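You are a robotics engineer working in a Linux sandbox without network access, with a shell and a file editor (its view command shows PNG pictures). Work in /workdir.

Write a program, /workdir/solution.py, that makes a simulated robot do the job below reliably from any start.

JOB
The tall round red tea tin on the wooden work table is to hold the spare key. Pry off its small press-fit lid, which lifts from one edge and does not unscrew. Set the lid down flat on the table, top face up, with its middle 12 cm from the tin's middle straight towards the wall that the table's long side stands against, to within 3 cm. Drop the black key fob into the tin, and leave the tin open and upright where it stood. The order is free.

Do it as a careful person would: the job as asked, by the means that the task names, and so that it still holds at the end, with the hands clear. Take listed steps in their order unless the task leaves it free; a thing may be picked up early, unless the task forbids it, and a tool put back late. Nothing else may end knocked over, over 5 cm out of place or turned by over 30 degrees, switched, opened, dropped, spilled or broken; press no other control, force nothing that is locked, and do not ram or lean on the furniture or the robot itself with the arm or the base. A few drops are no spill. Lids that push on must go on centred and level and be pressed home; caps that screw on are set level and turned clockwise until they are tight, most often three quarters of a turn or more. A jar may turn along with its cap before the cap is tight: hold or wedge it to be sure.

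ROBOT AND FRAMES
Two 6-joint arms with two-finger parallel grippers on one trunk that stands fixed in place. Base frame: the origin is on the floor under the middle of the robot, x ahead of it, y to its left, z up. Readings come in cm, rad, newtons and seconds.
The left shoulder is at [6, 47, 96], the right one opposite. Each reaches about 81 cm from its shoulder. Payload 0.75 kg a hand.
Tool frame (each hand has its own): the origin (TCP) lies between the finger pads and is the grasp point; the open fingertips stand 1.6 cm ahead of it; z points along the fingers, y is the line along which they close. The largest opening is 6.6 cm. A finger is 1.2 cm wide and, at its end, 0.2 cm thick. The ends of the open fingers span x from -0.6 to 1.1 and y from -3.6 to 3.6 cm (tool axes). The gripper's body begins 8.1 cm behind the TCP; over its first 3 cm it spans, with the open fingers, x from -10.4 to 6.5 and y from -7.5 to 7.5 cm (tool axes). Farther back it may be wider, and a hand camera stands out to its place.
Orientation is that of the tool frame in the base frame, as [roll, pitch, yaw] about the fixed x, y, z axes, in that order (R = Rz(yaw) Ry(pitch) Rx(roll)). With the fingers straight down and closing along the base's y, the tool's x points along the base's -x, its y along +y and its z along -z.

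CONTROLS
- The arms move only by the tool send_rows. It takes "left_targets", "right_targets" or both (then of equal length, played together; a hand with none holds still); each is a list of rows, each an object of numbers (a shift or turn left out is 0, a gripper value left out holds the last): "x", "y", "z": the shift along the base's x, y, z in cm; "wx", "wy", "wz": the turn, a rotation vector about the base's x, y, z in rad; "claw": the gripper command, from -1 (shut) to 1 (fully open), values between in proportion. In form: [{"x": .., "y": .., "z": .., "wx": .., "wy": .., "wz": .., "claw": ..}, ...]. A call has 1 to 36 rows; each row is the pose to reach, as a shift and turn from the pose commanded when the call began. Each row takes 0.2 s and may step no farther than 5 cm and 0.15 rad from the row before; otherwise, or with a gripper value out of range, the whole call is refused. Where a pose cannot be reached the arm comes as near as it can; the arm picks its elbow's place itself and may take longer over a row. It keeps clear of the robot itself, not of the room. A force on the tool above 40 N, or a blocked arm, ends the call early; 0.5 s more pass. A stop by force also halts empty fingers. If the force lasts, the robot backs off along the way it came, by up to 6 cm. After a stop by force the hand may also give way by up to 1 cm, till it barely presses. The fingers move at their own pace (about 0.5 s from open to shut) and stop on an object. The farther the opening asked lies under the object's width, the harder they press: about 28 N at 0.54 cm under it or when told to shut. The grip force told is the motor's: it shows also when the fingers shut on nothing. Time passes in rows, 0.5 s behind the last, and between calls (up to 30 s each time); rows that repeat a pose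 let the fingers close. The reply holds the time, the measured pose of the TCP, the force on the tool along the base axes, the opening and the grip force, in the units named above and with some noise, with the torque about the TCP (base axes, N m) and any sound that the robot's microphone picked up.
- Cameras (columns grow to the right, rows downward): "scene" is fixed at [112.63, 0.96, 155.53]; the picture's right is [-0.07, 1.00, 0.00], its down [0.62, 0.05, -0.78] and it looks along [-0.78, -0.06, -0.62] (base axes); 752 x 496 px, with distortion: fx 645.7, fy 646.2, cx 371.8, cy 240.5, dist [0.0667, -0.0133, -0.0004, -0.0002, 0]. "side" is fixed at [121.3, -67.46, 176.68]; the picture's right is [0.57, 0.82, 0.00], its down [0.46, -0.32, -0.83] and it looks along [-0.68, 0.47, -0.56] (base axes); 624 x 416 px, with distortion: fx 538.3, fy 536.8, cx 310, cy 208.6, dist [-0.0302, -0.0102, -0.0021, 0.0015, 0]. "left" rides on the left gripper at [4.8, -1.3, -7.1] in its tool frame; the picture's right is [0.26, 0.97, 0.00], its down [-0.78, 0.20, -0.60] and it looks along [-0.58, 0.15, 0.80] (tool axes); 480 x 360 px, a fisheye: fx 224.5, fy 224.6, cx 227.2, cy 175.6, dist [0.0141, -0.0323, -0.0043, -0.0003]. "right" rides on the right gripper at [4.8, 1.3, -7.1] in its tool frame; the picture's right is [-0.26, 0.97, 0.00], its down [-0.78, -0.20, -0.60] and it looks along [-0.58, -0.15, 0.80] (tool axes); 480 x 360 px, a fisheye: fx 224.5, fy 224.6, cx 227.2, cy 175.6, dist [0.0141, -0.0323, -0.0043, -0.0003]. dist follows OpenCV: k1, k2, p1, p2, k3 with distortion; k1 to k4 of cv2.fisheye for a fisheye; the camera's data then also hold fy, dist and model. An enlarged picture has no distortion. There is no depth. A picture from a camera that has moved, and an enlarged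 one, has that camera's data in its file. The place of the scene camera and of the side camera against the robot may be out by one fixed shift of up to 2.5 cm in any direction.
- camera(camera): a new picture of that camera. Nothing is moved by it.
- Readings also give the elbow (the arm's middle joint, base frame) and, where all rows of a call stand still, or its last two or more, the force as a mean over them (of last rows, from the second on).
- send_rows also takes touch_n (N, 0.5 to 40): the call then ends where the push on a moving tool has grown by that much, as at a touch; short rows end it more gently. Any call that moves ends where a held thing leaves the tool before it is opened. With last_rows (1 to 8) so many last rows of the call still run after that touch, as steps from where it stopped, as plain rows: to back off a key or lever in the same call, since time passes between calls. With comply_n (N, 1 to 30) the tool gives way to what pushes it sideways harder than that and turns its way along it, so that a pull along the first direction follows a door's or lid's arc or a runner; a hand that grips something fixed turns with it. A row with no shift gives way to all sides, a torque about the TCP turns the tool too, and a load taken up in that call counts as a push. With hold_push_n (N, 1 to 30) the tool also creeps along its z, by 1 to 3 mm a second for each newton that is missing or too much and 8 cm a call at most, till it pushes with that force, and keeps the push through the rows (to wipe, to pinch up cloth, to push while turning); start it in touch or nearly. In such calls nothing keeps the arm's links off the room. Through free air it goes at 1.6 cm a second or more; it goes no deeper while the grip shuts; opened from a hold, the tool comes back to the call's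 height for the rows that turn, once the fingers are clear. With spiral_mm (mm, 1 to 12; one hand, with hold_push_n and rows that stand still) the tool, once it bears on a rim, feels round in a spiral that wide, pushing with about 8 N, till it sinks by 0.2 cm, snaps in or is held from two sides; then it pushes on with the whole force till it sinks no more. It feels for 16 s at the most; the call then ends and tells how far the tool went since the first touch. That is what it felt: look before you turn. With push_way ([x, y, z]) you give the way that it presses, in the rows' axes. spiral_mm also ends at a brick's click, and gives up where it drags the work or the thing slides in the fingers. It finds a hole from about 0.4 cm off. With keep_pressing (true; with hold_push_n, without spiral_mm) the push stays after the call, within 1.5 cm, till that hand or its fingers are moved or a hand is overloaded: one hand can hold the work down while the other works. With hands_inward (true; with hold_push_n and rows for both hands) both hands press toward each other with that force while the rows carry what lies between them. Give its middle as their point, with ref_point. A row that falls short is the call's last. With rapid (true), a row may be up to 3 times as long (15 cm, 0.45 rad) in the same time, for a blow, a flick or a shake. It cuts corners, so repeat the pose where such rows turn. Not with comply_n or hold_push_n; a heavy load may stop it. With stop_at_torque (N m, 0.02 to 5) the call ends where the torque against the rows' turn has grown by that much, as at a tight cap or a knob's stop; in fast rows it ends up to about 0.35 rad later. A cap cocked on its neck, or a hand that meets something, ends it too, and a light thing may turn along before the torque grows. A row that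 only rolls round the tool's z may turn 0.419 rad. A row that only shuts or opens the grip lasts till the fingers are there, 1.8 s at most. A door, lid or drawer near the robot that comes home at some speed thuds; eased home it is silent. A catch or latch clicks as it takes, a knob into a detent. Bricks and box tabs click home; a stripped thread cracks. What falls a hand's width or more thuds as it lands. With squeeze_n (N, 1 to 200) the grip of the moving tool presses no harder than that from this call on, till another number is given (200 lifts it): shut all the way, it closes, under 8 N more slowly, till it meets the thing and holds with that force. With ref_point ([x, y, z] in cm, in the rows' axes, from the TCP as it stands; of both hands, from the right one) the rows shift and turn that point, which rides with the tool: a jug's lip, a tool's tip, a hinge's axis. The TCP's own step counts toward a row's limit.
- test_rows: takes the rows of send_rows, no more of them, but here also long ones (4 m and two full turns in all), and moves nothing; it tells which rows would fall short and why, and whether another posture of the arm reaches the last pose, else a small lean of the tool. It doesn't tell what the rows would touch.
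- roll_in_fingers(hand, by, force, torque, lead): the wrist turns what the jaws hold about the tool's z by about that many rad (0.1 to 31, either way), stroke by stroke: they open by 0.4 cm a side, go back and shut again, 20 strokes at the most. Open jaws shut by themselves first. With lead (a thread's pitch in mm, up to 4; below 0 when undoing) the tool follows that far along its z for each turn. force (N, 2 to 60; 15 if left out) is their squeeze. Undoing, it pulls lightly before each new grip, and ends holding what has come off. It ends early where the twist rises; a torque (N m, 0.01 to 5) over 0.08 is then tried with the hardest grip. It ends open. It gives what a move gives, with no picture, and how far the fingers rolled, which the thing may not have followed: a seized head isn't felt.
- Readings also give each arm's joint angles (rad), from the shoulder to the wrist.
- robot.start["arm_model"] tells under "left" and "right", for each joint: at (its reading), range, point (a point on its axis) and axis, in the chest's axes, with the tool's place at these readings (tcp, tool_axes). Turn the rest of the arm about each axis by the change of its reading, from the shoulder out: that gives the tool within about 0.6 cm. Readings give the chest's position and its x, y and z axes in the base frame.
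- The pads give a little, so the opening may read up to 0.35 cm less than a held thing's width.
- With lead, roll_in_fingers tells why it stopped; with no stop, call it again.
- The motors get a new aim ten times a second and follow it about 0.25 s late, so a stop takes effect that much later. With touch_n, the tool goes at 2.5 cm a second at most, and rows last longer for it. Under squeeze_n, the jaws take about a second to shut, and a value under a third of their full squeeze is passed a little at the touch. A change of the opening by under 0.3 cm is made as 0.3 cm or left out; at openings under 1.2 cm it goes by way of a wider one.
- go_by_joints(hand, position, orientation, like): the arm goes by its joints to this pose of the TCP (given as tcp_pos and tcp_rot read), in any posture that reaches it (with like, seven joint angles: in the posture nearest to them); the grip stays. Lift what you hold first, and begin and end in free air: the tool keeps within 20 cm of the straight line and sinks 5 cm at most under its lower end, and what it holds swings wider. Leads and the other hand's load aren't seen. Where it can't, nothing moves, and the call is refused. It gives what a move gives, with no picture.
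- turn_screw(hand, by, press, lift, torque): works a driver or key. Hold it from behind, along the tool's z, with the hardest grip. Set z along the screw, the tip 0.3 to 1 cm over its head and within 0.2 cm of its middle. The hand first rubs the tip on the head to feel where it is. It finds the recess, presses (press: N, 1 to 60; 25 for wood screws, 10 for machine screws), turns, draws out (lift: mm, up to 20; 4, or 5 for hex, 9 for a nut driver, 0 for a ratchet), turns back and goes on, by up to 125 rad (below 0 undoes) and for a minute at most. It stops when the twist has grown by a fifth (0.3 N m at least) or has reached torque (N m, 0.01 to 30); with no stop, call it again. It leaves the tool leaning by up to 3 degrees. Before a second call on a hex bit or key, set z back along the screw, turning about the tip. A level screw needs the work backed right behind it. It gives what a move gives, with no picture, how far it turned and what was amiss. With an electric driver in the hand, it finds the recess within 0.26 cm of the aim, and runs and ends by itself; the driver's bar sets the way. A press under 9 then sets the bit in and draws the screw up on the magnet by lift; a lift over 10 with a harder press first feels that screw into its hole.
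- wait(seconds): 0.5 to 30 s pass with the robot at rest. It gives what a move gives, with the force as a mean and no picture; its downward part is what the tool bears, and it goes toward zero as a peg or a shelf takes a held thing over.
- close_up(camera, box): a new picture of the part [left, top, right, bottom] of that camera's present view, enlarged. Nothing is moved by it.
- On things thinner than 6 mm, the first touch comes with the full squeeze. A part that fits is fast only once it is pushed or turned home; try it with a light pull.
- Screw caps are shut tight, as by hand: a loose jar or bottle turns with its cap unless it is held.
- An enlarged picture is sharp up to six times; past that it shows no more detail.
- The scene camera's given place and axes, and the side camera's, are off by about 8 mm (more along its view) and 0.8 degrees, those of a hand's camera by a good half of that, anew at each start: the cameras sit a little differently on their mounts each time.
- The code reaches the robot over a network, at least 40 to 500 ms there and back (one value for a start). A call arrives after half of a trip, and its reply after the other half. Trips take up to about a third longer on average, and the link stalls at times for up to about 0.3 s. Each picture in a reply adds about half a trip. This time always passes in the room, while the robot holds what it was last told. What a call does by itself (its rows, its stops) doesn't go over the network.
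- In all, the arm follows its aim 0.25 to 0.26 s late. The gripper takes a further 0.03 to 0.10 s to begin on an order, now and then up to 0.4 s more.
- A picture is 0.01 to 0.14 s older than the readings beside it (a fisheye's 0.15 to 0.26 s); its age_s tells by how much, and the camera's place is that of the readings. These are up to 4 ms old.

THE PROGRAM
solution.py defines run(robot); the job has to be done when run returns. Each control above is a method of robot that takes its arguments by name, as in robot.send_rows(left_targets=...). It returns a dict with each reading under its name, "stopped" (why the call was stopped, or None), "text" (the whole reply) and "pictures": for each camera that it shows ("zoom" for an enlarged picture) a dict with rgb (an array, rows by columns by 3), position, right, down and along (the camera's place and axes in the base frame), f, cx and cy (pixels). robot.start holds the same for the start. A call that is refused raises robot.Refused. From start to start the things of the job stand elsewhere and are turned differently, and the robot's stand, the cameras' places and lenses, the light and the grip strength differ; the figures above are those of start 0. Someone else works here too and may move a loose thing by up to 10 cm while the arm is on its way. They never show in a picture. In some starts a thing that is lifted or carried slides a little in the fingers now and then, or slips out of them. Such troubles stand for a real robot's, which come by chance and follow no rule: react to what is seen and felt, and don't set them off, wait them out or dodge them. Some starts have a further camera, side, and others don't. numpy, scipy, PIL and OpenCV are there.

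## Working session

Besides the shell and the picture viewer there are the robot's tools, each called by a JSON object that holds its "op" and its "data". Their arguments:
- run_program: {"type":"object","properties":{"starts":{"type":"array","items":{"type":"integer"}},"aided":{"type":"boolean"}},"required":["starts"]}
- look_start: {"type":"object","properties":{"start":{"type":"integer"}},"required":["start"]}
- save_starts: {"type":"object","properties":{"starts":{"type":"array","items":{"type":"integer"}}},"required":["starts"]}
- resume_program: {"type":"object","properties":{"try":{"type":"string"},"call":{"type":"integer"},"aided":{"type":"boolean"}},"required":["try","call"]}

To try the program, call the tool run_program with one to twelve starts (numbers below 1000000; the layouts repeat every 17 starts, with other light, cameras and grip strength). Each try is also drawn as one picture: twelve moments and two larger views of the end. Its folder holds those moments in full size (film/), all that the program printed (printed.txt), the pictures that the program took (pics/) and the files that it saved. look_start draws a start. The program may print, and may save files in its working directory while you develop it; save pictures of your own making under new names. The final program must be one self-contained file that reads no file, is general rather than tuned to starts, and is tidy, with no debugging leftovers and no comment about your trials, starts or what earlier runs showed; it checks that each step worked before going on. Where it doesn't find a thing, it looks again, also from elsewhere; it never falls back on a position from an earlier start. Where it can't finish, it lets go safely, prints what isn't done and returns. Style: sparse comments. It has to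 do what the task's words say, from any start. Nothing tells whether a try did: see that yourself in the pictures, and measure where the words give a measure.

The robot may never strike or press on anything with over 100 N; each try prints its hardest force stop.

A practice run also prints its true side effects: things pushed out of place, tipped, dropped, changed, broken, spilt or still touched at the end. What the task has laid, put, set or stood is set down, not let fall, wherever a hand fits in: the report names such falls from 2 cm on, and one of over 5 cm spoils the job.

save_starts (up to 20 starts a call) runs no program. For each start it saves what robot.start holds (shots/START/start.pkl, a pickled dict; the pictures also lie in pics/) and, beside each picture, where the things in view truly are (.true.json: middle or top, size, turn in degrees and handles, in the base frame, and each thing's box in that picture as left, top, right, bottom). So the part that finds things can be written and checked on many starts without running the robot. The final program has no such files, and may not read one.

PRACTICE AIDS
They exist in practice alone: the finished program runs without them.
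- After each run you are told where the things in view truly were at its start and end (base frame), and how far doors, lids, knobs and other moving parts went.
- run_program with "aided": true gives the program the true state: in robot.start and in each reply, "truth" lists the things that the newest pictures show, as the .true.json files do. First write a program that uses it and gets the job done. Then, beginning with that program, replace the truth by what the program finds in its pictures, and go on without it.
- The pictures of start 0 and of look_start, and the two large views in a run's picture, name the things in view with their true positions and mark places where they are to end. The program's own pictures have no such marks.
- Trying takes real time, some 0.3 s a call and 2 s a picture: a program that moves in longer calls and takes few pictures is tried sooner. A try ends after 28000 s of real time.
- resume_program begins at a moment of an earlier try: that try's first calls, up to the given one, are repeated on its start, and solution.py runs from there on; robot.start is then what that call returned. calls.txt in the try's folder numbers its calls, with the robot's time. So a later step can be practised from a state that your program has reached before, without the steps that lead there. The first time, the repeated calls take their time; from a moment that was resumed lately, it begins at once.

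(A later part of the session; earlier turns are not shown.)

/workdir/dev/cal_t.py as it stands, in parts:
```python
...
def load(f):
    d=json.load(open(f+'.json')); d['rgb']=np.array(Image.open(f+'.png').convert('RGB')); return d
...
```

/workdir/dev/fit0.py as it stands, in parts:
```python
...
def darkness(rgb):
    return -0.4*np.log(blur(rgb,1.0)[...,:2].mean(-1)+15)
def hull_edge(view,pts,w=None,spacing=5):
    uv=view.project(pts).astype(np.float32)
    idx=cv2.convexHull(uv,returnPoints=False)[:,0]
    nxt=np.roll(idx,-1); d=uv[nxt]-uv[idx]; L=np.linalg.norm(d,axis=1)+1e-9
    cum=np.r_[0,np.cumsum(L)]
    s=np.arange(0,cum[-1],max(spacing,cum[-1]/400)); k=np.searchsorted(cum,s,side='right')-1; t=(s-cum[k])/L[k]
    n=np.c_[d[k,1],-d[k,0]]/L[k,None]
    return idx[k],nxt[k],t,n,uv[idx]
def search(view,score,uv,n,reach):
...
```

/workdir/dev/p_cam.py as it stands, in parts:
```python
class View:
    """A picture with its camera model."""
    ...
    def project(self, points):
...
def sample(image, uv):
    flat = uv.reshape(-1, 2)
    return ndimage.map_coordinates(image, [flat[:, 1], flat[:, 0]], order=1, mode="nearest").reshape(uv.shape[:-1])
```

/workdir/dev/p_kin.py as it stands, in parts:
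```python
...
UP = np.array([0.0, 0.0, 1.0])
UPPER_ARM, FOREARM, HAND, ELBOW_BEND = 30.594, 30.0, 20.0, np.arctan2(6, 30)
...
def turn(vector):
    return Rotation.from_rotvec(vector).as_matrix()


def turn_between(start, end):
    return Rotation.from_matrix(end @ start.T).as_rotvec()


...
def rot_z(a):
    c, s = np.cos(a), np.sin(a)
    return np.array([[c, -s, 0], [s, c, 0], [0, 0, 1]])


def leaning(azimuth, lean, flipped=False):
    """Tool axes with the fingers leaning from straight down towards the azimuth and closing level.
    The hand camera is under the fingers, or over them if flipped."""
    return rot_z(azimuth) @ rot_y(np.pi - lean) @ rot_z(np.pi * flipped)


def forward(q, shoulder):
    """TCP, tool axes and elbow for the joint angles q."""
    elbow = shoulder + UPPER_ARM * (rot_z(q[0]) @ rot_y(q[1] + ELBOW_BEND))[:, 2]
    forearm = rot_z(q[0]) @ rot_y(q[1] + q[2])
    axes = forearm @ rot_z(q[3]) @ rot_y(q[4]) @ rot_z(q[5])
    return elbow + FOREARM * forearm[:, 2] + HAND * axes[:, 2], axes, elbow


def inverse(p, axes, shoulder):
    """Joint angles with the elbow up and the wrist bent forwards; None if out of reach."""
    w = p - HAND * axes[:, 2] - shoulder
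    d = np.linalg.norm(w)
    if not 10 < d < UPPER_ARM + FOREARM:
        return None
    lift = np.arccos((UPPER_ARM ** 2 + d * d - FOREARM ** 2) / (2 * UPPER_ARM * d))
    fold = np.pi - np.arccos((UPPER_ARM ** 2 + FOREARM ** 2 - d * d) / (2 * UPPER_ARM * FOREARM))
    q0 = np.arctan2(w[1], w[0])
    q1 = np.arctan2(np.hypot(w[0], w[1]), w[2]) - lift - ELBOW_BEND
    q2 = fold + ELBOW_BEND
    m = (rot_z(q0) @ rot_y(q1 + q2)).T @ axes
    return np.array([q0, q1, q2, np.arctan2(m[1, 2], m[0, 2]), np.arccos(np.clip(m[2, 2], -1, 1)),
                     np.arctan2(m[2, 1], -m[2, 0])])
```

View /workdir/pics/t.png

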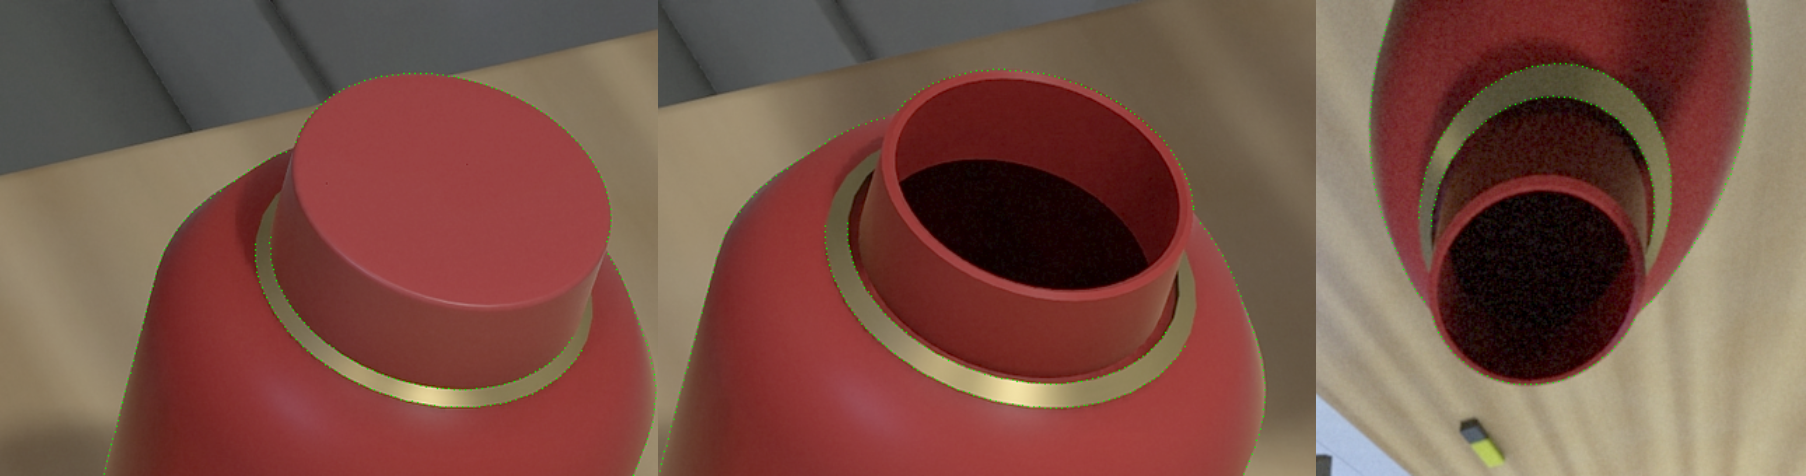

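```bash
cd /workdir/dev; python3 - <<'E'
s=open('p_kin.py').read()
s=s.replace('''    """Joint angles with the elbow up and the wrist bent forwards; None if out of reach."""
    w = p - HAND * axes[:, 2] - shoulder
    d = np.linalg.norm(w)
    if not 10 < d < UPPER_ARM + FOREARM:
        return None
''','''    """Joint angles with the elbow up and the wrist bent forwards, as near to the pose as the arm reaches."""
    w = p - HAND * axes[:, 2] - shoulder
    d = np.clip(np.linalg.norm(w), 5, UPPER_ARM + FOREARM - 0.02)
''')
open('p_kin.py','w').write(s)
E
cat > p_room.py <<'E'
def hand_balls(opening):
    """Balls (x, y, z, radius) that cover a hand, in tool axes; the first eight are the fingers."""
    finger = [(0.45, 0.1, 1.05, 0.55), (0.3, 0.6, -0.6, 1.1), (0.2, 1.2, -2.8, 1.9), (0.2, 1.6, -5.5, 2.6)]
    balls = [(x, side * (y + opening / 2), z, r) for x, y, z, r in finger for side in (-1, 1)]
    balls += [(0, y, -9.3, 3.0) for y in (-5.5, -2.75, 0, 2.75, 5.5)]
    balls += [(5.0, y, -8.3, 1.9) for y in (-1.3, 1.3)]
    balls += [(-4.5, 0, -11.5, 2.5), (-8.3, -1, -11.3, 2.9), (-8.3, 1, -11.3, 2.9)]
    balls += [(0, 0, z, 3.8) for z in (-13.5, -17, -20.5)]
    return np.array(balls)


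class Room:
    """What the arms have to keep clear of."""

    def __init__(self, table):
        self.table = table
        self.wall = None
        self.posts = {}

    def gaps(self, centres, radii, ignore=()):
        """Each ball's distance from the nearest obstacle."""
        x, z = centres[:, 0], centres[:, 2]
        gaps = [z - self.table, np.hypot(np.maximum(x - PLATFORM_FRONT, 0), np.maximum(z - PLATFORM_TOP, 0)) - 1]
        if self.wall is not None:
            gaps.append(self.wall[1] - centres @ self.wall[0])
        for name, (places, radius, height) in self.posts.items():
            if name not in ignore and len(places):
                side = np.linalg.norm(centres[:, None, :2] - np.atleast_2d(places)[:, :2], axis=2).min(1) - radius
                above = z - self.table - height
                gaps.append(np.hypot(np.maximum(side, 0), np.maximum(above, 0)))
        return np.min(gaps, axis=0) - radii


E
cat > p_arm.py <<'E'
class Arm:
    """One arm. Its joints have dead play from friction, which every command makes up for."""

    def __init__(self, robot, hand, room):
        self.robot, self.hand, self.room = robot, hand, room
        self.shoulder = np.add(robot.start["arm_model"][hand]["point"][1], robot.start["chest position"])
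        self.other = None
        self.load = np.zeros((0, 4))
        self.unit_play = np.array([2.0, 13.0, 7.0, 3.0, 3.0, 3.5]) * 1e-3
        self.lag, self.side = np.zeros(6), np.zeros(6)
        self.sounds = ""
        self.read(robot.start)

    def read(self, reply):
        self.p = np.array(reply[self.hand + "_tcp_pos"], float)
        self.axes = Rotation.from_euler("xyz", reply[self.hand + "_tcp_rot"]).as_matrix()
        self.opening = reply[self.hand + "_opening"]
        self.q = inverse(self.p, self.axes, self.shoulder)
        self.sounds += " ".join(line for line in reply["text"].split("\n") if line.startswith("heard"))

    def balls(self, q, opening=None):
        p, axes, elbow = forward(q, self.shoulder)
        hand = np.r_[hand_balls(self.opening if opening is None else opening), self.load]
        forearm = np.linspace(p - HAND * axes[:, 2], elbow, 7)[1:]
        return np.r_[p + hand[:, :3] @ axes.T, forearm], np.r_[hand[:, 3], [3.5] * 6]

    def clearance(self, q, handling=None):
        """Least distance from anything; the fingers and their load may come near what they are handling."""
        centres, radii = self.balls(q, OPEN if handling else None)
        gaps = self.room.gaps(centres, radii)
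        if handling:
            near = np.r_[0:8, len(radii) - 6 - len(self.load):len(radii) - 6]
            gaps[near] = self.room.gaps(centres[near] + 2 * UP, radii[near], ignore=[handling])
        others, other_radii = self.other.balls(self.other.q)
        between = np.linalg.norm(centres[:, None] - others, axis=2) - radii[:, None] - other_radii
        return min(gaps.min(), between.min() - 2)

    def strain(self, p, axes, handling=None):
        """How near a pose is to the arm's limits and to obstacles; infinite if it can't be taken."""
        reach = np.linalg.norm(p - HAND * axes[:, 2] - self.shoulder)
        q = inverse(p, axes, self.shoulder)
        slack = np.array([(59.6 - reach) / 4.5, (reach - 20) / 8, (1.19 - q[1]) / 0.15, (2.85 - abs(q[3])) / 0.6,
                          (q[4] - 0.3) / 0.45, (2.12 - q[4]) / 0.25, (2.85 - abs(q[5])) / 0.5, 1])
        if slack.min() > 0:
            slack[-1] = (self.clearance(q, handling) - 0.8) / 2.5
        return 3 * (np.maximum(1 - slack, 0) ** 2).sum() if slack.min() > 0 else np.inf

    def play_factor(self, q):
        p, _, elbow = forward(q, self.shoulder)
        lever = np.linalg.norm((p + elbow - 2 * self.shoulder)[:2])
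        return np.array([1, np.clip(0.25 + lever / 85, 0.55, 1.4), 1, 1, 1, 1])

    def follow(self, path, free=True, **options):
        """Runs through a list of joint angles; False if the robot stopped on the way."""
        for first in range(0, len(path), 36):
            part = path[first:first + 36]
            start, lag, last, rows = self.q, self.lag, self.q, []
            p0, axes0, _ = forward(start + lag, self.shoulder)
            for q in part:
                way = np.sign(q - last) * (np.abs(q - last) > 1.5e-3)
                lag = np.where(way == 0, lag, way * np.maximum(self.unit_play * self.play_factor(q), way * lag))
                last = np.where(way == 0, last, q)
                p, axes, _ = forward(q + lag, self.shoulder)
                rows.append(dict(zip(ROW_KEYS, np.r_[p - p0, turn_between(axes0, axes)].tolist())))
            reply = self.robot.send_rows(**{self.hand + "_targets": rows}, **options)
            self.read(reply)
            if reply["stopped"]:
                self.lag, self.side = np.zeros(6), np.zeros(6)
                return False
            self.note_play(lag + part[-1] - self.q, self.q - start, lag, free and len(path) <= 3)
        return True

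    def note_play(self, lag, moved, aimed, learn):
        factor = self.play_factor(self.q)
        play = self.unit_play * factor
        sliding = np.abs(moved) > 3e-3
        way = np.sign(aimed)
        if learn:
            seen = np.where(sliding & (way * self.side < 0) & (way * moved > 0), 0.46 * (play + way * lag), play)
            self.unit_play = np.clip(0.5 * (play + seen) / factor, 1e-3, [0.006, 0.03, 0.018, 0.008, 0.008, 0.008])
            play = self.unit_play * factor
        self.side = np.where(sliding, way, self.side)
        self.lag = np.where(sliding, way * play, np.clip(lag, -2.2 * play - 2e-3, 2.2 * play + 2e-3))

    def line(self, p, axes=None, step=1.2, **options):
        w = np.zeros(3) if axes is None else turn_between(self.axes, axes)
        n = int(max(np.linalg.norm(p - self.p) / step, np.linalg.norm(w) / 0.06)) + 1
        return self.follow([inverse(self.p + (p - self.p) * k / n, turn(w * k / n) @ self.axes, self.shoulder)
                            for k in range(1, n + 1)], **options)

    def settle(self, p, axes, within=0.12):
        for _ in range(7):
            if np.linalg.norm(p - self.p) < within and np.linalg.norm(turn_between(self.axes, axes)) < 0.02:
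                return True
            if not self.line(p, axes):
                break
        return np.linalg.norm(p - self.p) < within + 0.3

    def sweep(self, start, end):
        """Joint angles from start to end in steps that make rows of a calm pace."""
        probe = [forward(q, self.shoulder) for q in np.linspace(start, end, 7)]
        n = max(max(np.linalg.norm(b[0] - a[0]) / 2.4, np.linalg.norm(turn_between(a[1], b[1])) / 0.09)
                for a, b in zip(probe, probe[1:]))
        return list(np.linspace(start, end, int(max(6 * n, np.abs(end - start).max() / 0.1)) + 2)[1:])

    def travel(self, p, axes):
        """Goes to a pose through free air, by way of a detour if the direct way is not clear."""
        goal = inverse(p, axes, self.shoulder)
        ends = [(forward(q, self.shoulder)[0], self.clearance(q) - 0.4) for q in (self.q, goal)]

        def clear(q):
            at = forward(q, self.shoulder)[0]
            return self.clearance(q) > min(4.0, *(gap + 0.25 * np.linalg.norm(at - end) for end, gap in ends))

        rng = np.random.default_rng(0)
        for attempt in range(150):
            stops = [self.q, goal]
            if attempt:
                scatter = rng.normal(size=(2, 3)) * min(attempt / 5, 8) + UP * rng.uniform(2, 22, (2, 1))
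                stops[1:1] = [inverse(a + shift, b, self.shoulder)
                              for (a, b), shift in zip([(self.p, self.axes), (p, axes)], scatter)]
                if not all(np.isfinite(self.strain(*forward(q, self.shoulder)[:2])) for q in stops[1:3]):
                    continue
            path = [q for a, b in zip(stops, stops[1:]) for q in self.sweep(a, b)]
            if all(clear(q) for q in path):
                if not self.follow(path):
                    raise Trouble(f"the {self.hand} arm was stopped on its way")
                return self.settle(p, axes, within=0.6)
        raise Trouble(f"the {self.hand} arm has no clear way")

    def grip(self, claw):
        self.read(self.robot.send_rows(**{self.hand + "_targets": [{"claw": claw}] * 3}))


E
cat > p_const.py <<'E'
ROW_KEYS = ("x", "y", "z", "wx", "wy", "wz")
OPEN = 6.6
PLATFORM_FRONT, PLATFORM_TOP = 16.0, 83.5
TABLE_TOP = 78.0


class Trouble(Exception):
    pass


E
cat p_kin.py p_const.py p_room.py p_arm.py p_cam.py > m1.py; cat > reach.py <<'E'
from m1 import *
import pickle,json,glob,types,sys
rng=np.random.default_rng(1)
def layout(s):
    th={}
    for f in glob.glob(f'../shots/{s}/pics/*.true.json'):
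        for t in json.load(open(f))['things']: th[t['name']]=t
    return th
def plan(arms,tin,fob,yaw,flips,leans):
    best=[]
    for a in arms:
        for fl in flips:
            for ph in leans:
                ins=min((a.strain(tin+[0,0,21]-R@[.45,0,1],R,'tin')+a.strain(tin+[0,0,28]-R@[.45,0,1],R,'tin'),az) for az in np.arange(-3.1,3.1,.2) for R in [leaning(az,np.pi/2-ph,not fl)])
                for az in (yaw,yaw+np.pi):
                    R=leaning(az,ph,fl); p=fob+[0,0,.8]-R@[.45,0,1]-np.array([np.cos(az),np.sin(az),0])
                    best.append((a.strain(p,R,'fob')+a.strain(p-7*R[:,2],R,'fob')+ins[0],a.hand[0],fl,round(ph,2),round(ins[1],1)))
    b=min(best); return (round(b[0],1),)+tuple(str(x) for x in b[1:])
for s in range(17):
    d=pickle.load(open(f'../shots/{s}/start.pkl','rb')); th=layout(s)
    room=Room(78.); rb=types.SimpleNamespace(start=d); L,R=Arm(rb,'left',room),Arm(rb,'right',room); L.other,R.other=R,L
    for a,y in ((L,47),(R,-47)): a.q=inverse(np.array([28,y,118.]),leaning(0,0),a.shoulder)
    tin=np.array(th['round red tea caddy']['centre']); tin[2]=78; fob=np.array(th['key fob']['centre']); fob[2]=78; yaw=np.radians(th['key fob']['yaw'])
    room.posts['tin']=([tin],4.4,19); n=rot_z(np.radians(th['work table']['yaw']-90))[:,0]; room.wall=(n,n@th['work table']['top']+26)
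    print(s,'cam over fob',plan([L,R],tin,fob,yaw,[True],[0.1,.25,.4,.55]),' cam behind',plan([L,R],tin,fob,yaw,[False],[0,.2,.35,.5]),plan([L,R],tin,fob,yaw,[False],[.65,.8]))
E
time python3 reach.py
```

```text
0 cam over fob (np.float64(3.6), 'l', 'True', '0.55', '-1.5')  cam behind (np.float64(0.6), 'l', 'False', '0.35', '-1.5') (np.float64(5.1), 'l', 'False', '0.65', '-1.5')
1 cam over fob (np.float64(0.6), 'l', 'True', '0.1', '-1.5')  cam behind (np.float64(0.6), 'l', 'False', '0', '0.3') (np.float64(4.8), 'l', 'False', '0.8', '-1.1')
2 cam over fob (np.float64(0.6), 'l', 'True', '0.25', '-2.1')  cam behind (np.float64(0.6), 'l', 'False', '0.5', '-2.1') (np.float64(0.6), 'l', 'False', '0.65', '-2.1')
3 cam over fob (np.float64(0.6), 'l', 'True', '0.1', '-2.1')  cam behind (np.float64(1.2), 'l', 'False', '0.35', '-2.1') (np.float64(inf), 'l', 'False', '0.65', '-2.3')
4 cam over fob (np.float64(0.6), 'l', 'True', '0.55', '-1.3')  cam behind (np.float64(0.6), 'l', 'False', '0.5', '-1.3') (np.float64(0.6), 'l', 'False', '0.65', '-1.3')
5 cam over fob (np.float64(3.7), 'r', 'True', '0.4', '0.5')  cam behind (np.float64(4.9), 'r', 'False', '0.5', '0.5') (np.float64(6.9), 'l', 'False', '0.8', '-1.3')
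6 cam over fob (np.float64(1.0), 'l', 'True', '0.55', '-2.3')  cam behind (np.float64(inf), 'l', 'False', '0', '-1.9') (np.float64(inf), 'l', 'False', '0.65', '-2.3')
7 cam over fob (np.float64(0.6), 'l', 'True', '0.25', '-1.5')  cam behind (np.float64(0.6), 'l', 'False', '0.35', '-1.9') (np.float64(1.5), 'l', 'False', '0.65', '-2.1')
8 cam over fob (np.float64(inf), 'l', 'True', '0.1', '-2.1')  cam behind (np.float64(2.3), 'l', 'False', '0', '0.7') (np.float64(inf), 'l', 'False', '0.65', '-2.3')
9 cam over fob (np.float64(0.6), 'l', 'True', '0.1', '-2.1')  cam behind (np.float64(0.6), 'l', 'False', '0.2', '-2.1') (np.float64(inf), 'l', 'False', '0.65', '-2.1')
10 cam over fob (np.float64(0.6), 'r', 'True', '0.1', '1.3')  cam behind (np.float64(0.6), 'r', 'False', '0', '1.3') (np.float64(4.3), 'r', 'False', '0.65', '1.1')
11 cam over fob (np.float64(inf), 'l', 'True', '0.1', '-1.9')  cam behind (np.float64(2.5), 'l', 'False', '0.2', '-2.1') (np.float64(inf), 'l', 'False', '0.65', '-2.1')
12 cam over fob (np.float64(0.6), 'l', 'True', '0.55', '-1.1')  cam behind (np.float64(0.9), 'l', 'False', '0.5', '-1.1') (np.float64(0.6), 'l', 'False', '0.65', '-1.1')
13 cam over fob (np.float64(0.6), 'l', 'True', '0.25', '-2.3')  cam behind (np.float64(0.6), 'l', 'False', '0.5', '-2.3') (np.float64(0.7), 'l', 'False', '0.65', '-2.3')
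14 cam over fob (np.float64(0.6), 'l', 'True', '0.25', '-1.9')  cam behind (np.float64(0.7), 'l', 'False', '0', '-1.7') (np.float64(3.6), 'l', 'False', '0.8', '-2.1')
15 cam over fob (np.float64(0.6), 'l', 'True', '0.1', '-1.7')  cam behind (np.float64(0.6), 'l', 'False', '0', '-1.7') (np.float64(4.4), 'l', 'False', '0.8', '-1.5')
16 cam over fob (np.float64(inf), 'l', 'True', '0.1', '-1.9')  cam behind (np.float64(1.0), 'r', 'False', '0.2', '-0.1') (np.float64(inf), 'l', 'False', '0.65', '-1.7')
real	0m5.668s
user	0m5.317s
sys	0m0.218s
```

```bash
cd /workdir/dev; cat > e6.py <<'E'
def truth(rep,name):
    for t in rep['truth']:
        if t['name']==name: return t
import pickle,time
def run(robot):
    room=Room(78.); L,Rr=Arm(robot,'left',room),Arm(robot,'right',room); L.other,Rr.other=Rr,L; a=L; D=[]
    r=robot.camera(camera='scene')
    tin=np.array(truth(r,'round red tea caddy')['centre']); tin[2]=78
    room.posts['tin']=([tin],4.4,19)
    fish=View(robot.camera(camera='left')['pictures']['left']); mount=(a.axes.T@(fish.origin-a.p),a.axes.T@fish.axes)
    def look(tag,P,rad):
        fish.origin=a.p+a.axes@mount[0]; fish.axes=a.axes@mount[1]
        uv=fish.project(P); h=225*rad/np.linalg.norm(P-fish.origin)
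        box=np.clip(np.r_[uv-h,uv+h],0,[480,360,480,360]).astype(int).tolist()
        r=robot.close_up(camera='left',box=box)
        D.append(dict(tag=tag,pic=r['pictures']['zoom'],p=a.p,R=a.axes,open=a.opening,truth=r.get('truth')))
        print(tag,box,a.p,a.opening,truth(r,'key fob'),np.round(a.unit_play*1e3,1),a.sounds)
    for fl,ph in ((True,.35),(False,.45)):
        f=truth(robot.camera(camera='scene'),'key fob'); fob=np.array(f['centre']); fob[2]=78; yaw=np.radians(f['yaw'])
        c=[]
        for az in (yaw,yaw+np.pi):
            R=leaning(az,ph,fl); low=1.55*np.cos(ph)+(0.05 if fl else .93)*np.sin(ph)
            p=fob-(R@[.45,0,1])*[1,1,0]+[0,0,low+.35]-.5*np.array([np.cos(az),np.sin(az),0])
            c.append((a.strain(p,R,'fob'),p,R))
        s,p,R=min(c,key=lambda x:x[0]); print(s)
        for d in (10,4,0):
            if d==10: a.travel(p-d*R[:,2],R)
            else: a.settle(p-d*R[:,2],R)
            look(f'{fl}_off{d}',fob+[0,0,.8],6.5)
        a.grip(-1); look(f'{fl}_shut',fob+[0,0,.8],6)
        a.line(p+[0,0,6]); look(f'{fl}_lift',a.p,6)
        a.load=np.array([[0,0,1,4.]])
        _,az=min((a.strain(tin+[0,0,21]-Q@[.45,0,1],Q,'tin')+a.strain(tin+[0,0,28]-Q@[.45,0,1],Q,'tin'),az) for az in np.arange(-3.1,3.1,.2) for Q in [leaning(az,np.pi/2-ph,not fl)])
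        Q=leaning(az,np.pi/2-ph,not fl)
        a.travel(tin+[0,0,31]-Q@[.45,0,1],Q); look(f'{fl}_h31',tin+[0,0,23],9)
        a.settle(tin+[0,0,26]-Q@[.45,0,1],Q); look(f'{fl}_h26',tin+[0,0,21],7)
        D.append(dict(tag=f'{fl}_fish',pic=robot.camera(camera='left')['pictures']['left']))
        a.line(a.p+[0,0,5])
        a.travel(p+[0,0,8],R); a.settle(p,R); a.grip(1); a.load=np.zeros((0,4)); a.line(p-8*R[:,2])
    pickle.dump(D,open('data.pkl','wb'))
E
cat m1.py e6.py > ../solution.py; tail -1 ../runs/006_start2/calls.txt
```

```text
43 46.4 s camera
```

{"op": "resume_program", "data": {"try": "006_start2", "call": 42, "aided": true}}

```text
start 2: the program ran to its end; ended at 147 s after 75 calls; force stops 0; side effects: none; picture: runs/009_start2/film.png
truly, at the start (base frame, cm): round red tea caddy middle [42.1, 12.1, 87.3], turned -180.0 degrees; round red tea caddy lid middle [42.1, 12.1, 95.9], turned -180.0 degrees; work table top [100.0, 35.5, 78.0], turned -180.0 degrees; key fob middle [34.8, -3.0, 78.7], turned 172.0 degrees; round caddy top [42.1, 12.1, 78.4], turned -180.0 degrees
truly, at the end (base frame, cm): round red tea caddy middle [42.5, 12.6, 87.3], turned -180.0 degrees; round red tea caddy lid middle [42.3, 24.3, 79.1], turned 180.0 degrees; work table top [100.0, 35.5, 78.0], turned -180.0 degrees; key fob middle [35.0, -4.5, 78.7], turned 173.0 degrees; round caddy top [42.5, 12.6, 78.4], turned -180.0 degrees; small highlighter middle [67.6, -4.0, 78.6], turned -180.0 degrees; left work table drawer middle [65.7, 5.6, 66.2], slid to 0.0 (shut 0.0, open 33.0)
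truly, parts that move: bristles turns from -50 (shut) to 50 (open) degrees: -0.9 at the start, -0.9 to -0.9 on the way, -0.9 at the end; bristles turns from -50 (shut) to 50 (open) degrees: 0 at the start, 0 to 0 on the way, 0 at the end; left work table drawer slides from 0 (shut) to 330 (open) mm: 0 at the start, 0 to 0 on the way, 0 at the end; bristles turns from -50 (shut) to 50 (open) degrees: -0.9 at the start, -0.9 to -0.9 on the way, -0.9 at the end; bristles turns from -50 (shut) to 50 (open) degrees: 0 at the start, 0 to 0 on the way, 0 at the end; bristles turns from -50 (shut) to 50 (open) degrees: -0.9 at the start, -0.9 to -0.9 on the way, -0.9 at the end; bristles turns from -50 (shut) to 50 (open) degrees: 0 at the start, 0 to 0 on the way, 0 at the end; bristles turns from -50 (shut) to 50 (open) degrees: -0.9 at the start, -0.9 to -0.9 on the way, -0.9 at the end
.5], 'yaw': 172.0, 'tilt': 0, 'foot_top_z': [78.0, 79.5]} [ 2.  14.9  7.   1.8  2.7  3.8] 
True_shut [90, 0, 372, 279] [33.65 -2.84 79.83] 3.35 {'name': 'key fob', 'centre': [34.9, -3.7, 78.8], 'size': [9.4, 3.4, 1.5], 'yaw': 176.0, 'tilt': 0, 'foot_top_z': [78.0, 79.5]} [ 2.  14.9  7.   1.8  2.7  3.8] 
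True_lift [73, 17, 380, 324] [33.65 -2.92 85.42] 3.35 {'name': 'key fob', 'centre': [35.0, -3.7, 84.3], 'size': [9.4, 3.4, 1.5], 'yaw': 176.0, 'tilt': 1, 'foot_top_z': [83.6, 85.1]} [ 2.  14.9  7.   1.8  2.7  3.8] 
True_h31 [93, 0, 448, 162] [ 42.95  13.24 109.72] 3.29 {'name': 'key fob', 'centre': [41.7, 11.8, 107.1], 'size': [9.4, 3.4, 1.5], 'yaw': -48.0, 'tilt': 89, 'foot_top_z': [102.3, 111.9]} [ 2.  14.9  7.   2.8  2.7  3.8] 
True_h26 [100, 0, 418, 194] [ 42.9   13.26 104.75] 3.29 {'name': 'key fob', 'centre': [41.5, 11.8, 102.1], 'size': [9.4, 3.4, 1.5], 'yaw': -41.0, 'tilt': 89, 'foot_top_z': [97.3, 107.0]} [ 2.  14.9  7.4  1.7  2.3  4.3] 
0.3394892224082119
False_off10 [152, 16, 305, 169] [30.   -3.16 88.9 ] 6.57 {'name': 'key fob', 'centre': [34.8, -3.6, 78.7], 'size': [9.4, 3.4, 1.5], 'yaw': 173.0, 'tilt': 0, 'foot_top_z': [78.0, 79.5]} [ 2.4 13.   3.8  1.4  1.3  2.3] 
False_off4 [120, 8, 335, 222] [32.52 -3.34 83.83] 6.57 {'name': 'key fob', 'centre': [34.8, -3.6, 78.7], 'size': [9.4, 3.4, 1.5], 'yaw': 173.0, 'tilt': 0, 'foot_top_z': [78.0, 79.5]} [ 2.6 13.   2.4  1.2  1.   1.7] 
False_off0 [82, 3, 375, 296] [34.25 -3.6  80.17] 6.57 {'name': 'key fob', 'centre': [34.8, -3.6, 78.7], 'size': [9.4, 3.4, 1.5], 'yaw': 173.0, 'tilt': 0, 'foot_top_z': [78.0, 79.5]} [ 2.6 13.   2.4  1.2  1.   1.7] 
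False_shut [96, 12, 367, 283] [34.33 -3.69 80.23] 3.32 {'name': 'key fob', 'centre': [34.9, -4.5, 78.8], 'size': [9.4, 3.4, 1.5], 'yaw': 176.0, 'tilt': 0, 'foot_top_z': [78.0, 79.5]} [ 2.6 13.   2.4  1.2  1.   1.7] 
False_lift [73, 17, 380, 324] [34.43 -3.69 85.36] 3.32 {'name': 'key fob', 'centre': [35.1, -4.5, 83.9], 'size': [9.4, 3.4, 1.5], 'yaw': 176.0, 'tilt': 0, 'foot_top_z': [83.2, 84.7]} [ 2.6 13.   2.4  1.2  1.   1.7] 
False_h31 [78, 85, 322, 330] [ 42.82  13.59 109.09] 3.29 {'name': 'key fob', 'centre': [41.3, 11.7, 107.1], 'size': [9.4, 3.4, 1.5], 'yaw': 8.0, 'tilt': 92, 'foot_top_z': [102.3, 111.9]} [ 2.6 13.   2.4  1.2  1.   1.7] 
False_h26 [97, 78, 325, 307] [ 43.13  13.51 104.03] 3.29 {'name': 'key fob', 'centre': [41.6, 11.6, 102.1], 'size': [9.4, 3.4, 1.5], 'yaw': 11.0, 'tilt': 93, 'foot_top_z': [97.3, 106.9]} [ 2.6 13.   3.6  1.2  1.   1. ]
```

```bash
cd /workdir/dev; python3 - <<'E'
import pickle,cv2,numpy as np
D=pickle.load(open('../runs/009_start2/data.pkl','rb'))
ims=[]
for d in D:
    if 'fish' in d['tag'] or 'off0' in d['tag'] or 'lift' in d['tag']: continue
    im=(255*np.clip(d['pic']['rgb'][:,:,::-1]/255.,0,1)**.6).astype(np.uint8).copy(); im=cv2.resize(im,(400,400),interpolation=cv2.INTER_AREA)
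    cv2.putText(im,d['tag']+' f%d'%d['pic']['f'],(4,14),0,.5,(0,255,255),1); ims.append(im)
cv2.imwrite('../pics/t.png',np.vstack([np.hstack(ims[:5]),np.hstack(ims[5:])]))
E
```

```text
(no output)
```

View /workdir/pics/t.png

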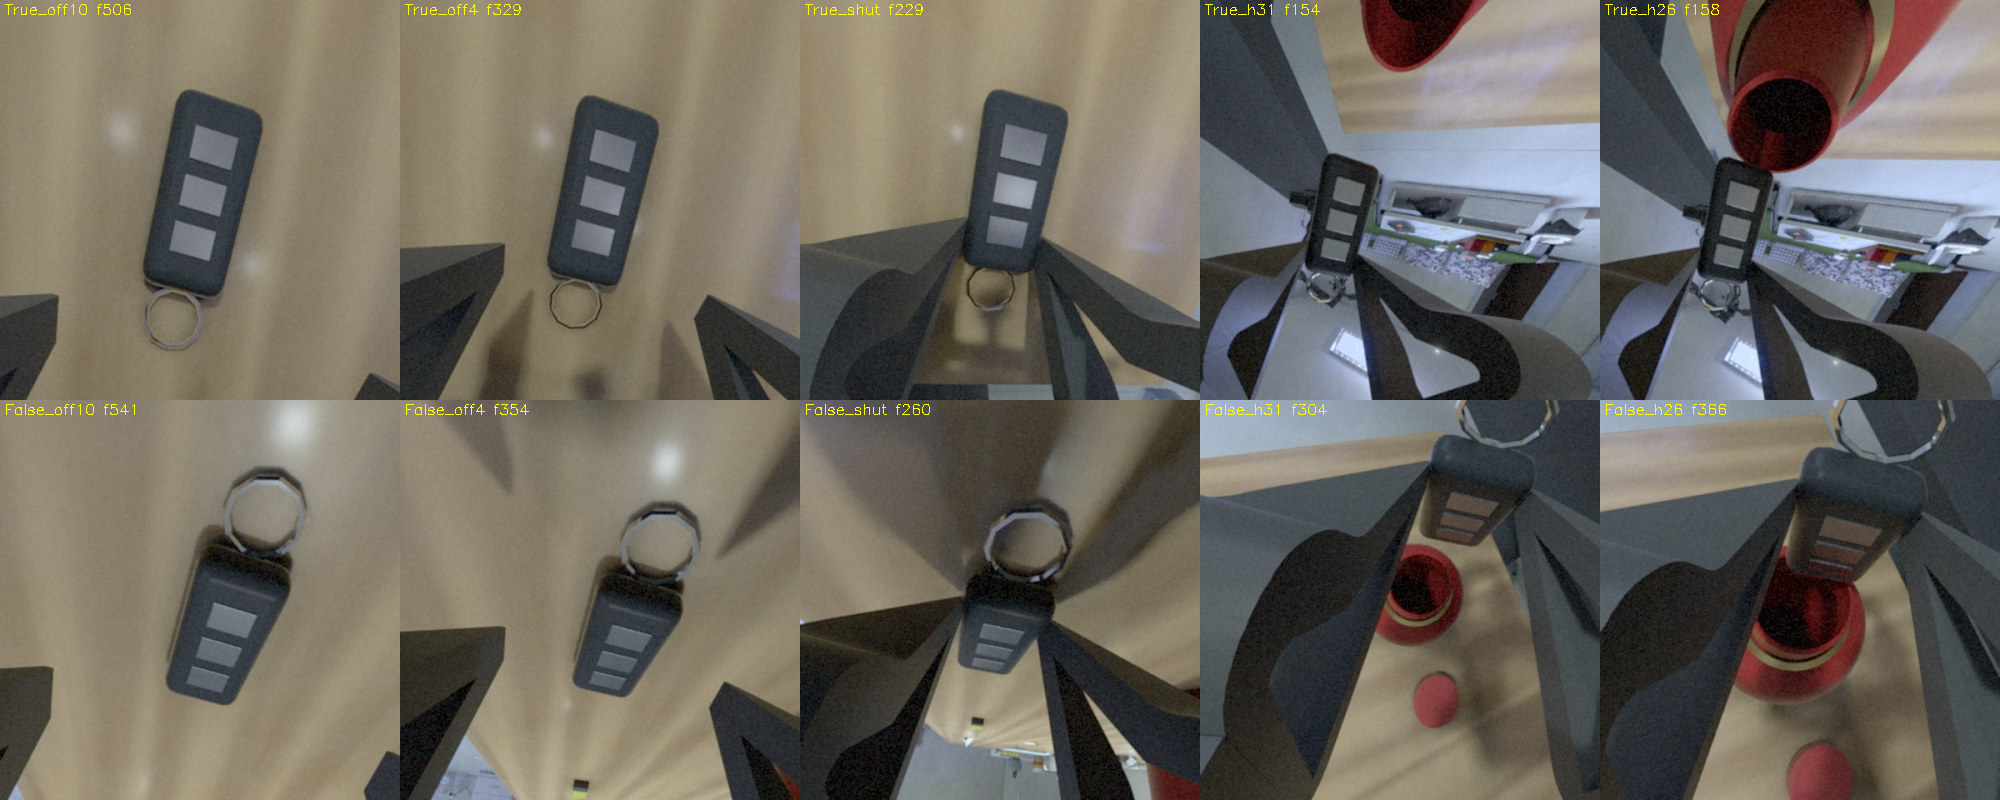

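```bash
cd /workdir/dev; cat > cal_k.py <<'E'
from fit0 import *
import pickle
np.set_printoptions(precision=2,suppress=True,linewidth=200)
D={d['tag']:d for d in pickle.load(open('../runs/009_start2/data.pkl','rb'))}
tags=['True_off10','True_off4','True_off0','False_off10','False_off4','False_off0']
V=[View(D[t]['pic']) for t in tags]
def box(P):
    L,rc,re,T=P
    pts=[]
    for a in np.radians(np.arange(0,360,15)+7.5):
        for e in np.radians([-90,-65,-40,-15,15,40,65,90]):
            r=rc-re+re*np.cos(e)
            pts.append([np.sign(np.cos(a))*(L-rc)+r*np.cos(a),np.sign(np.sin(a))*(1.7-rc)+r*np.sin(a),np.sign(e)*(T-re)+re*np.sin(e)])
    return np.array(pts)
P=np.array([3.45,.55,.4,.72])
X=[]
for t in tags:
    f=[x for x in D[t]['truth'] if x['name']=='key fob'][0]; y=np.radians(f['yaw'])
    X.append(np.r_[np.array(f['centre'])-1.25*np.array([np.cos(y),np.sin(y),0]),0,0,y])
X=np.array(X)
def W(P,x): return box(P)@(turn([x[3],x[4],0])@rot_z(x[5])).T+x[:3]
SC=[darkness(v.rgb) for v in V]
for m,v in enumerate(V):
    best=(-9,)
    for dy in (-.1,-.05,0,.05,.1):
        w=W(P,X[m]+[0,0,0,0,0,dy]); i,j,t,n,h=hull_edge(v,w,spacing=10); Y=w[i]+t[:,None]*(w[j]-w[i])
        g=np.arange(-3,3.1,.12); G=np.stack(np.meshgrid(g,g,[-1.5,-.75,0,.75,1.5]),-1).reshape(-1,3)@v.axes.T
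        uv=v.project(Y[None]+G[:,None]); s=np.clip(sample(SC[m],uv-4*n)-sample(SC[m],uv+4*n),-.3,.3).mean(1)
        best=max(best,(s.max(),dy,tuple(G[s.argmax()])))
    X[m,:3]+=best[2]; X[m,5]+=best[1]
P0=P.copy()
for reach in (10,7,5,4,3,3):
    obs=[]
    for m,v in enumerate(V):
        w=W(P,X[m]); i,j,t,n,h=hull_edge(v,w,spacing=4); uv=v.project(w[i]+t[:,None]*(w[j]-w[i]))
        off,st=search(v,SC[m],uv,n,reach); ok=st>.06
        obs.append((m,i[ok],j[ok],t[ok],n[ok],(uv+off[:,None]*n)[ok]))
    def res(x):
        Q=x[:4];Xs=x[4:].reshape(-1,6); ws=[W(Q,q) for q in Xs]
        return np.concatenate([((V[m].project(ws[m][i]+t[:,None]*(ws[m][j]-ws[m][i]))-uv)*n).sum(1) for m,i,j,t,n,uv in obs]+[(Q-P0)*2,(Xs[:,3:5]*20).ravel()])
    s=least_squares(res,np.r_[P,X.ravel()],loss='soft_l1',f_scale=.7); P=s.x[:4];X=s.x[4:].reshape(-1,6)
    print(P,np.median(np.abs(s.fun)),np.percentile(np.abs(s.fun),90))
print(X)
ims=[]
for m in (0,2,3,5):
    v=V[m]; im=(255*(v.rgb[:,:,::-1]/255.)**.6).astype(np.uint8).copy(); w=W(P,X[m]); i,j,t,n,h=hull_edge(v,w,spacing=4)
    for u in v.project(w[i]+t[:,None]*(w[j]-w[i])): im[int(round(u[1])),int(round(u[0]))]=(0,255,0)
    ims.append(cv2.resize(im[70:400,140:400],None,fx=1.6,fy=1.6))
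cv2.imwrite('../pics/t.png',np.hstack(ims))
E
python3 cal_k.py
```

```text
[3.41 0.6  0.59 1.18] 0.2721563470953941 1.763629737603509
[3.41 0.61 0.66 1.29] 0.23977393932555652 1.1300972813703931
[3.41 0.61 0.59 1.26] 0.23256896758133924 0.9798404133807442
[3.41 0.61 0.63 1.29] 0.2278477542166171 0.9207480133525969
[3.41 0.62 0.59 1.26] 0.22256455385426832 0.8510833895560018
[3.41 0.62 0.58 1.25] 0.2188878757953881 0.8563199375963465
[[36.21 -2.85 78.51 -0.01 -0.    3.  ]
 [36.47 -2.86 78.66  0.    0.02  3.  ]
 [36.55 -2.8  78.86  0.01  0.03  3.01]
 [35.09 -2.66 77.53  0.03 -0.01  3.  ]
 [35.46 -2.59 77.85  0.03  0.    3.  ]
 [35.95 -2.47 77.9  -0.01  0.    2.98]]
```

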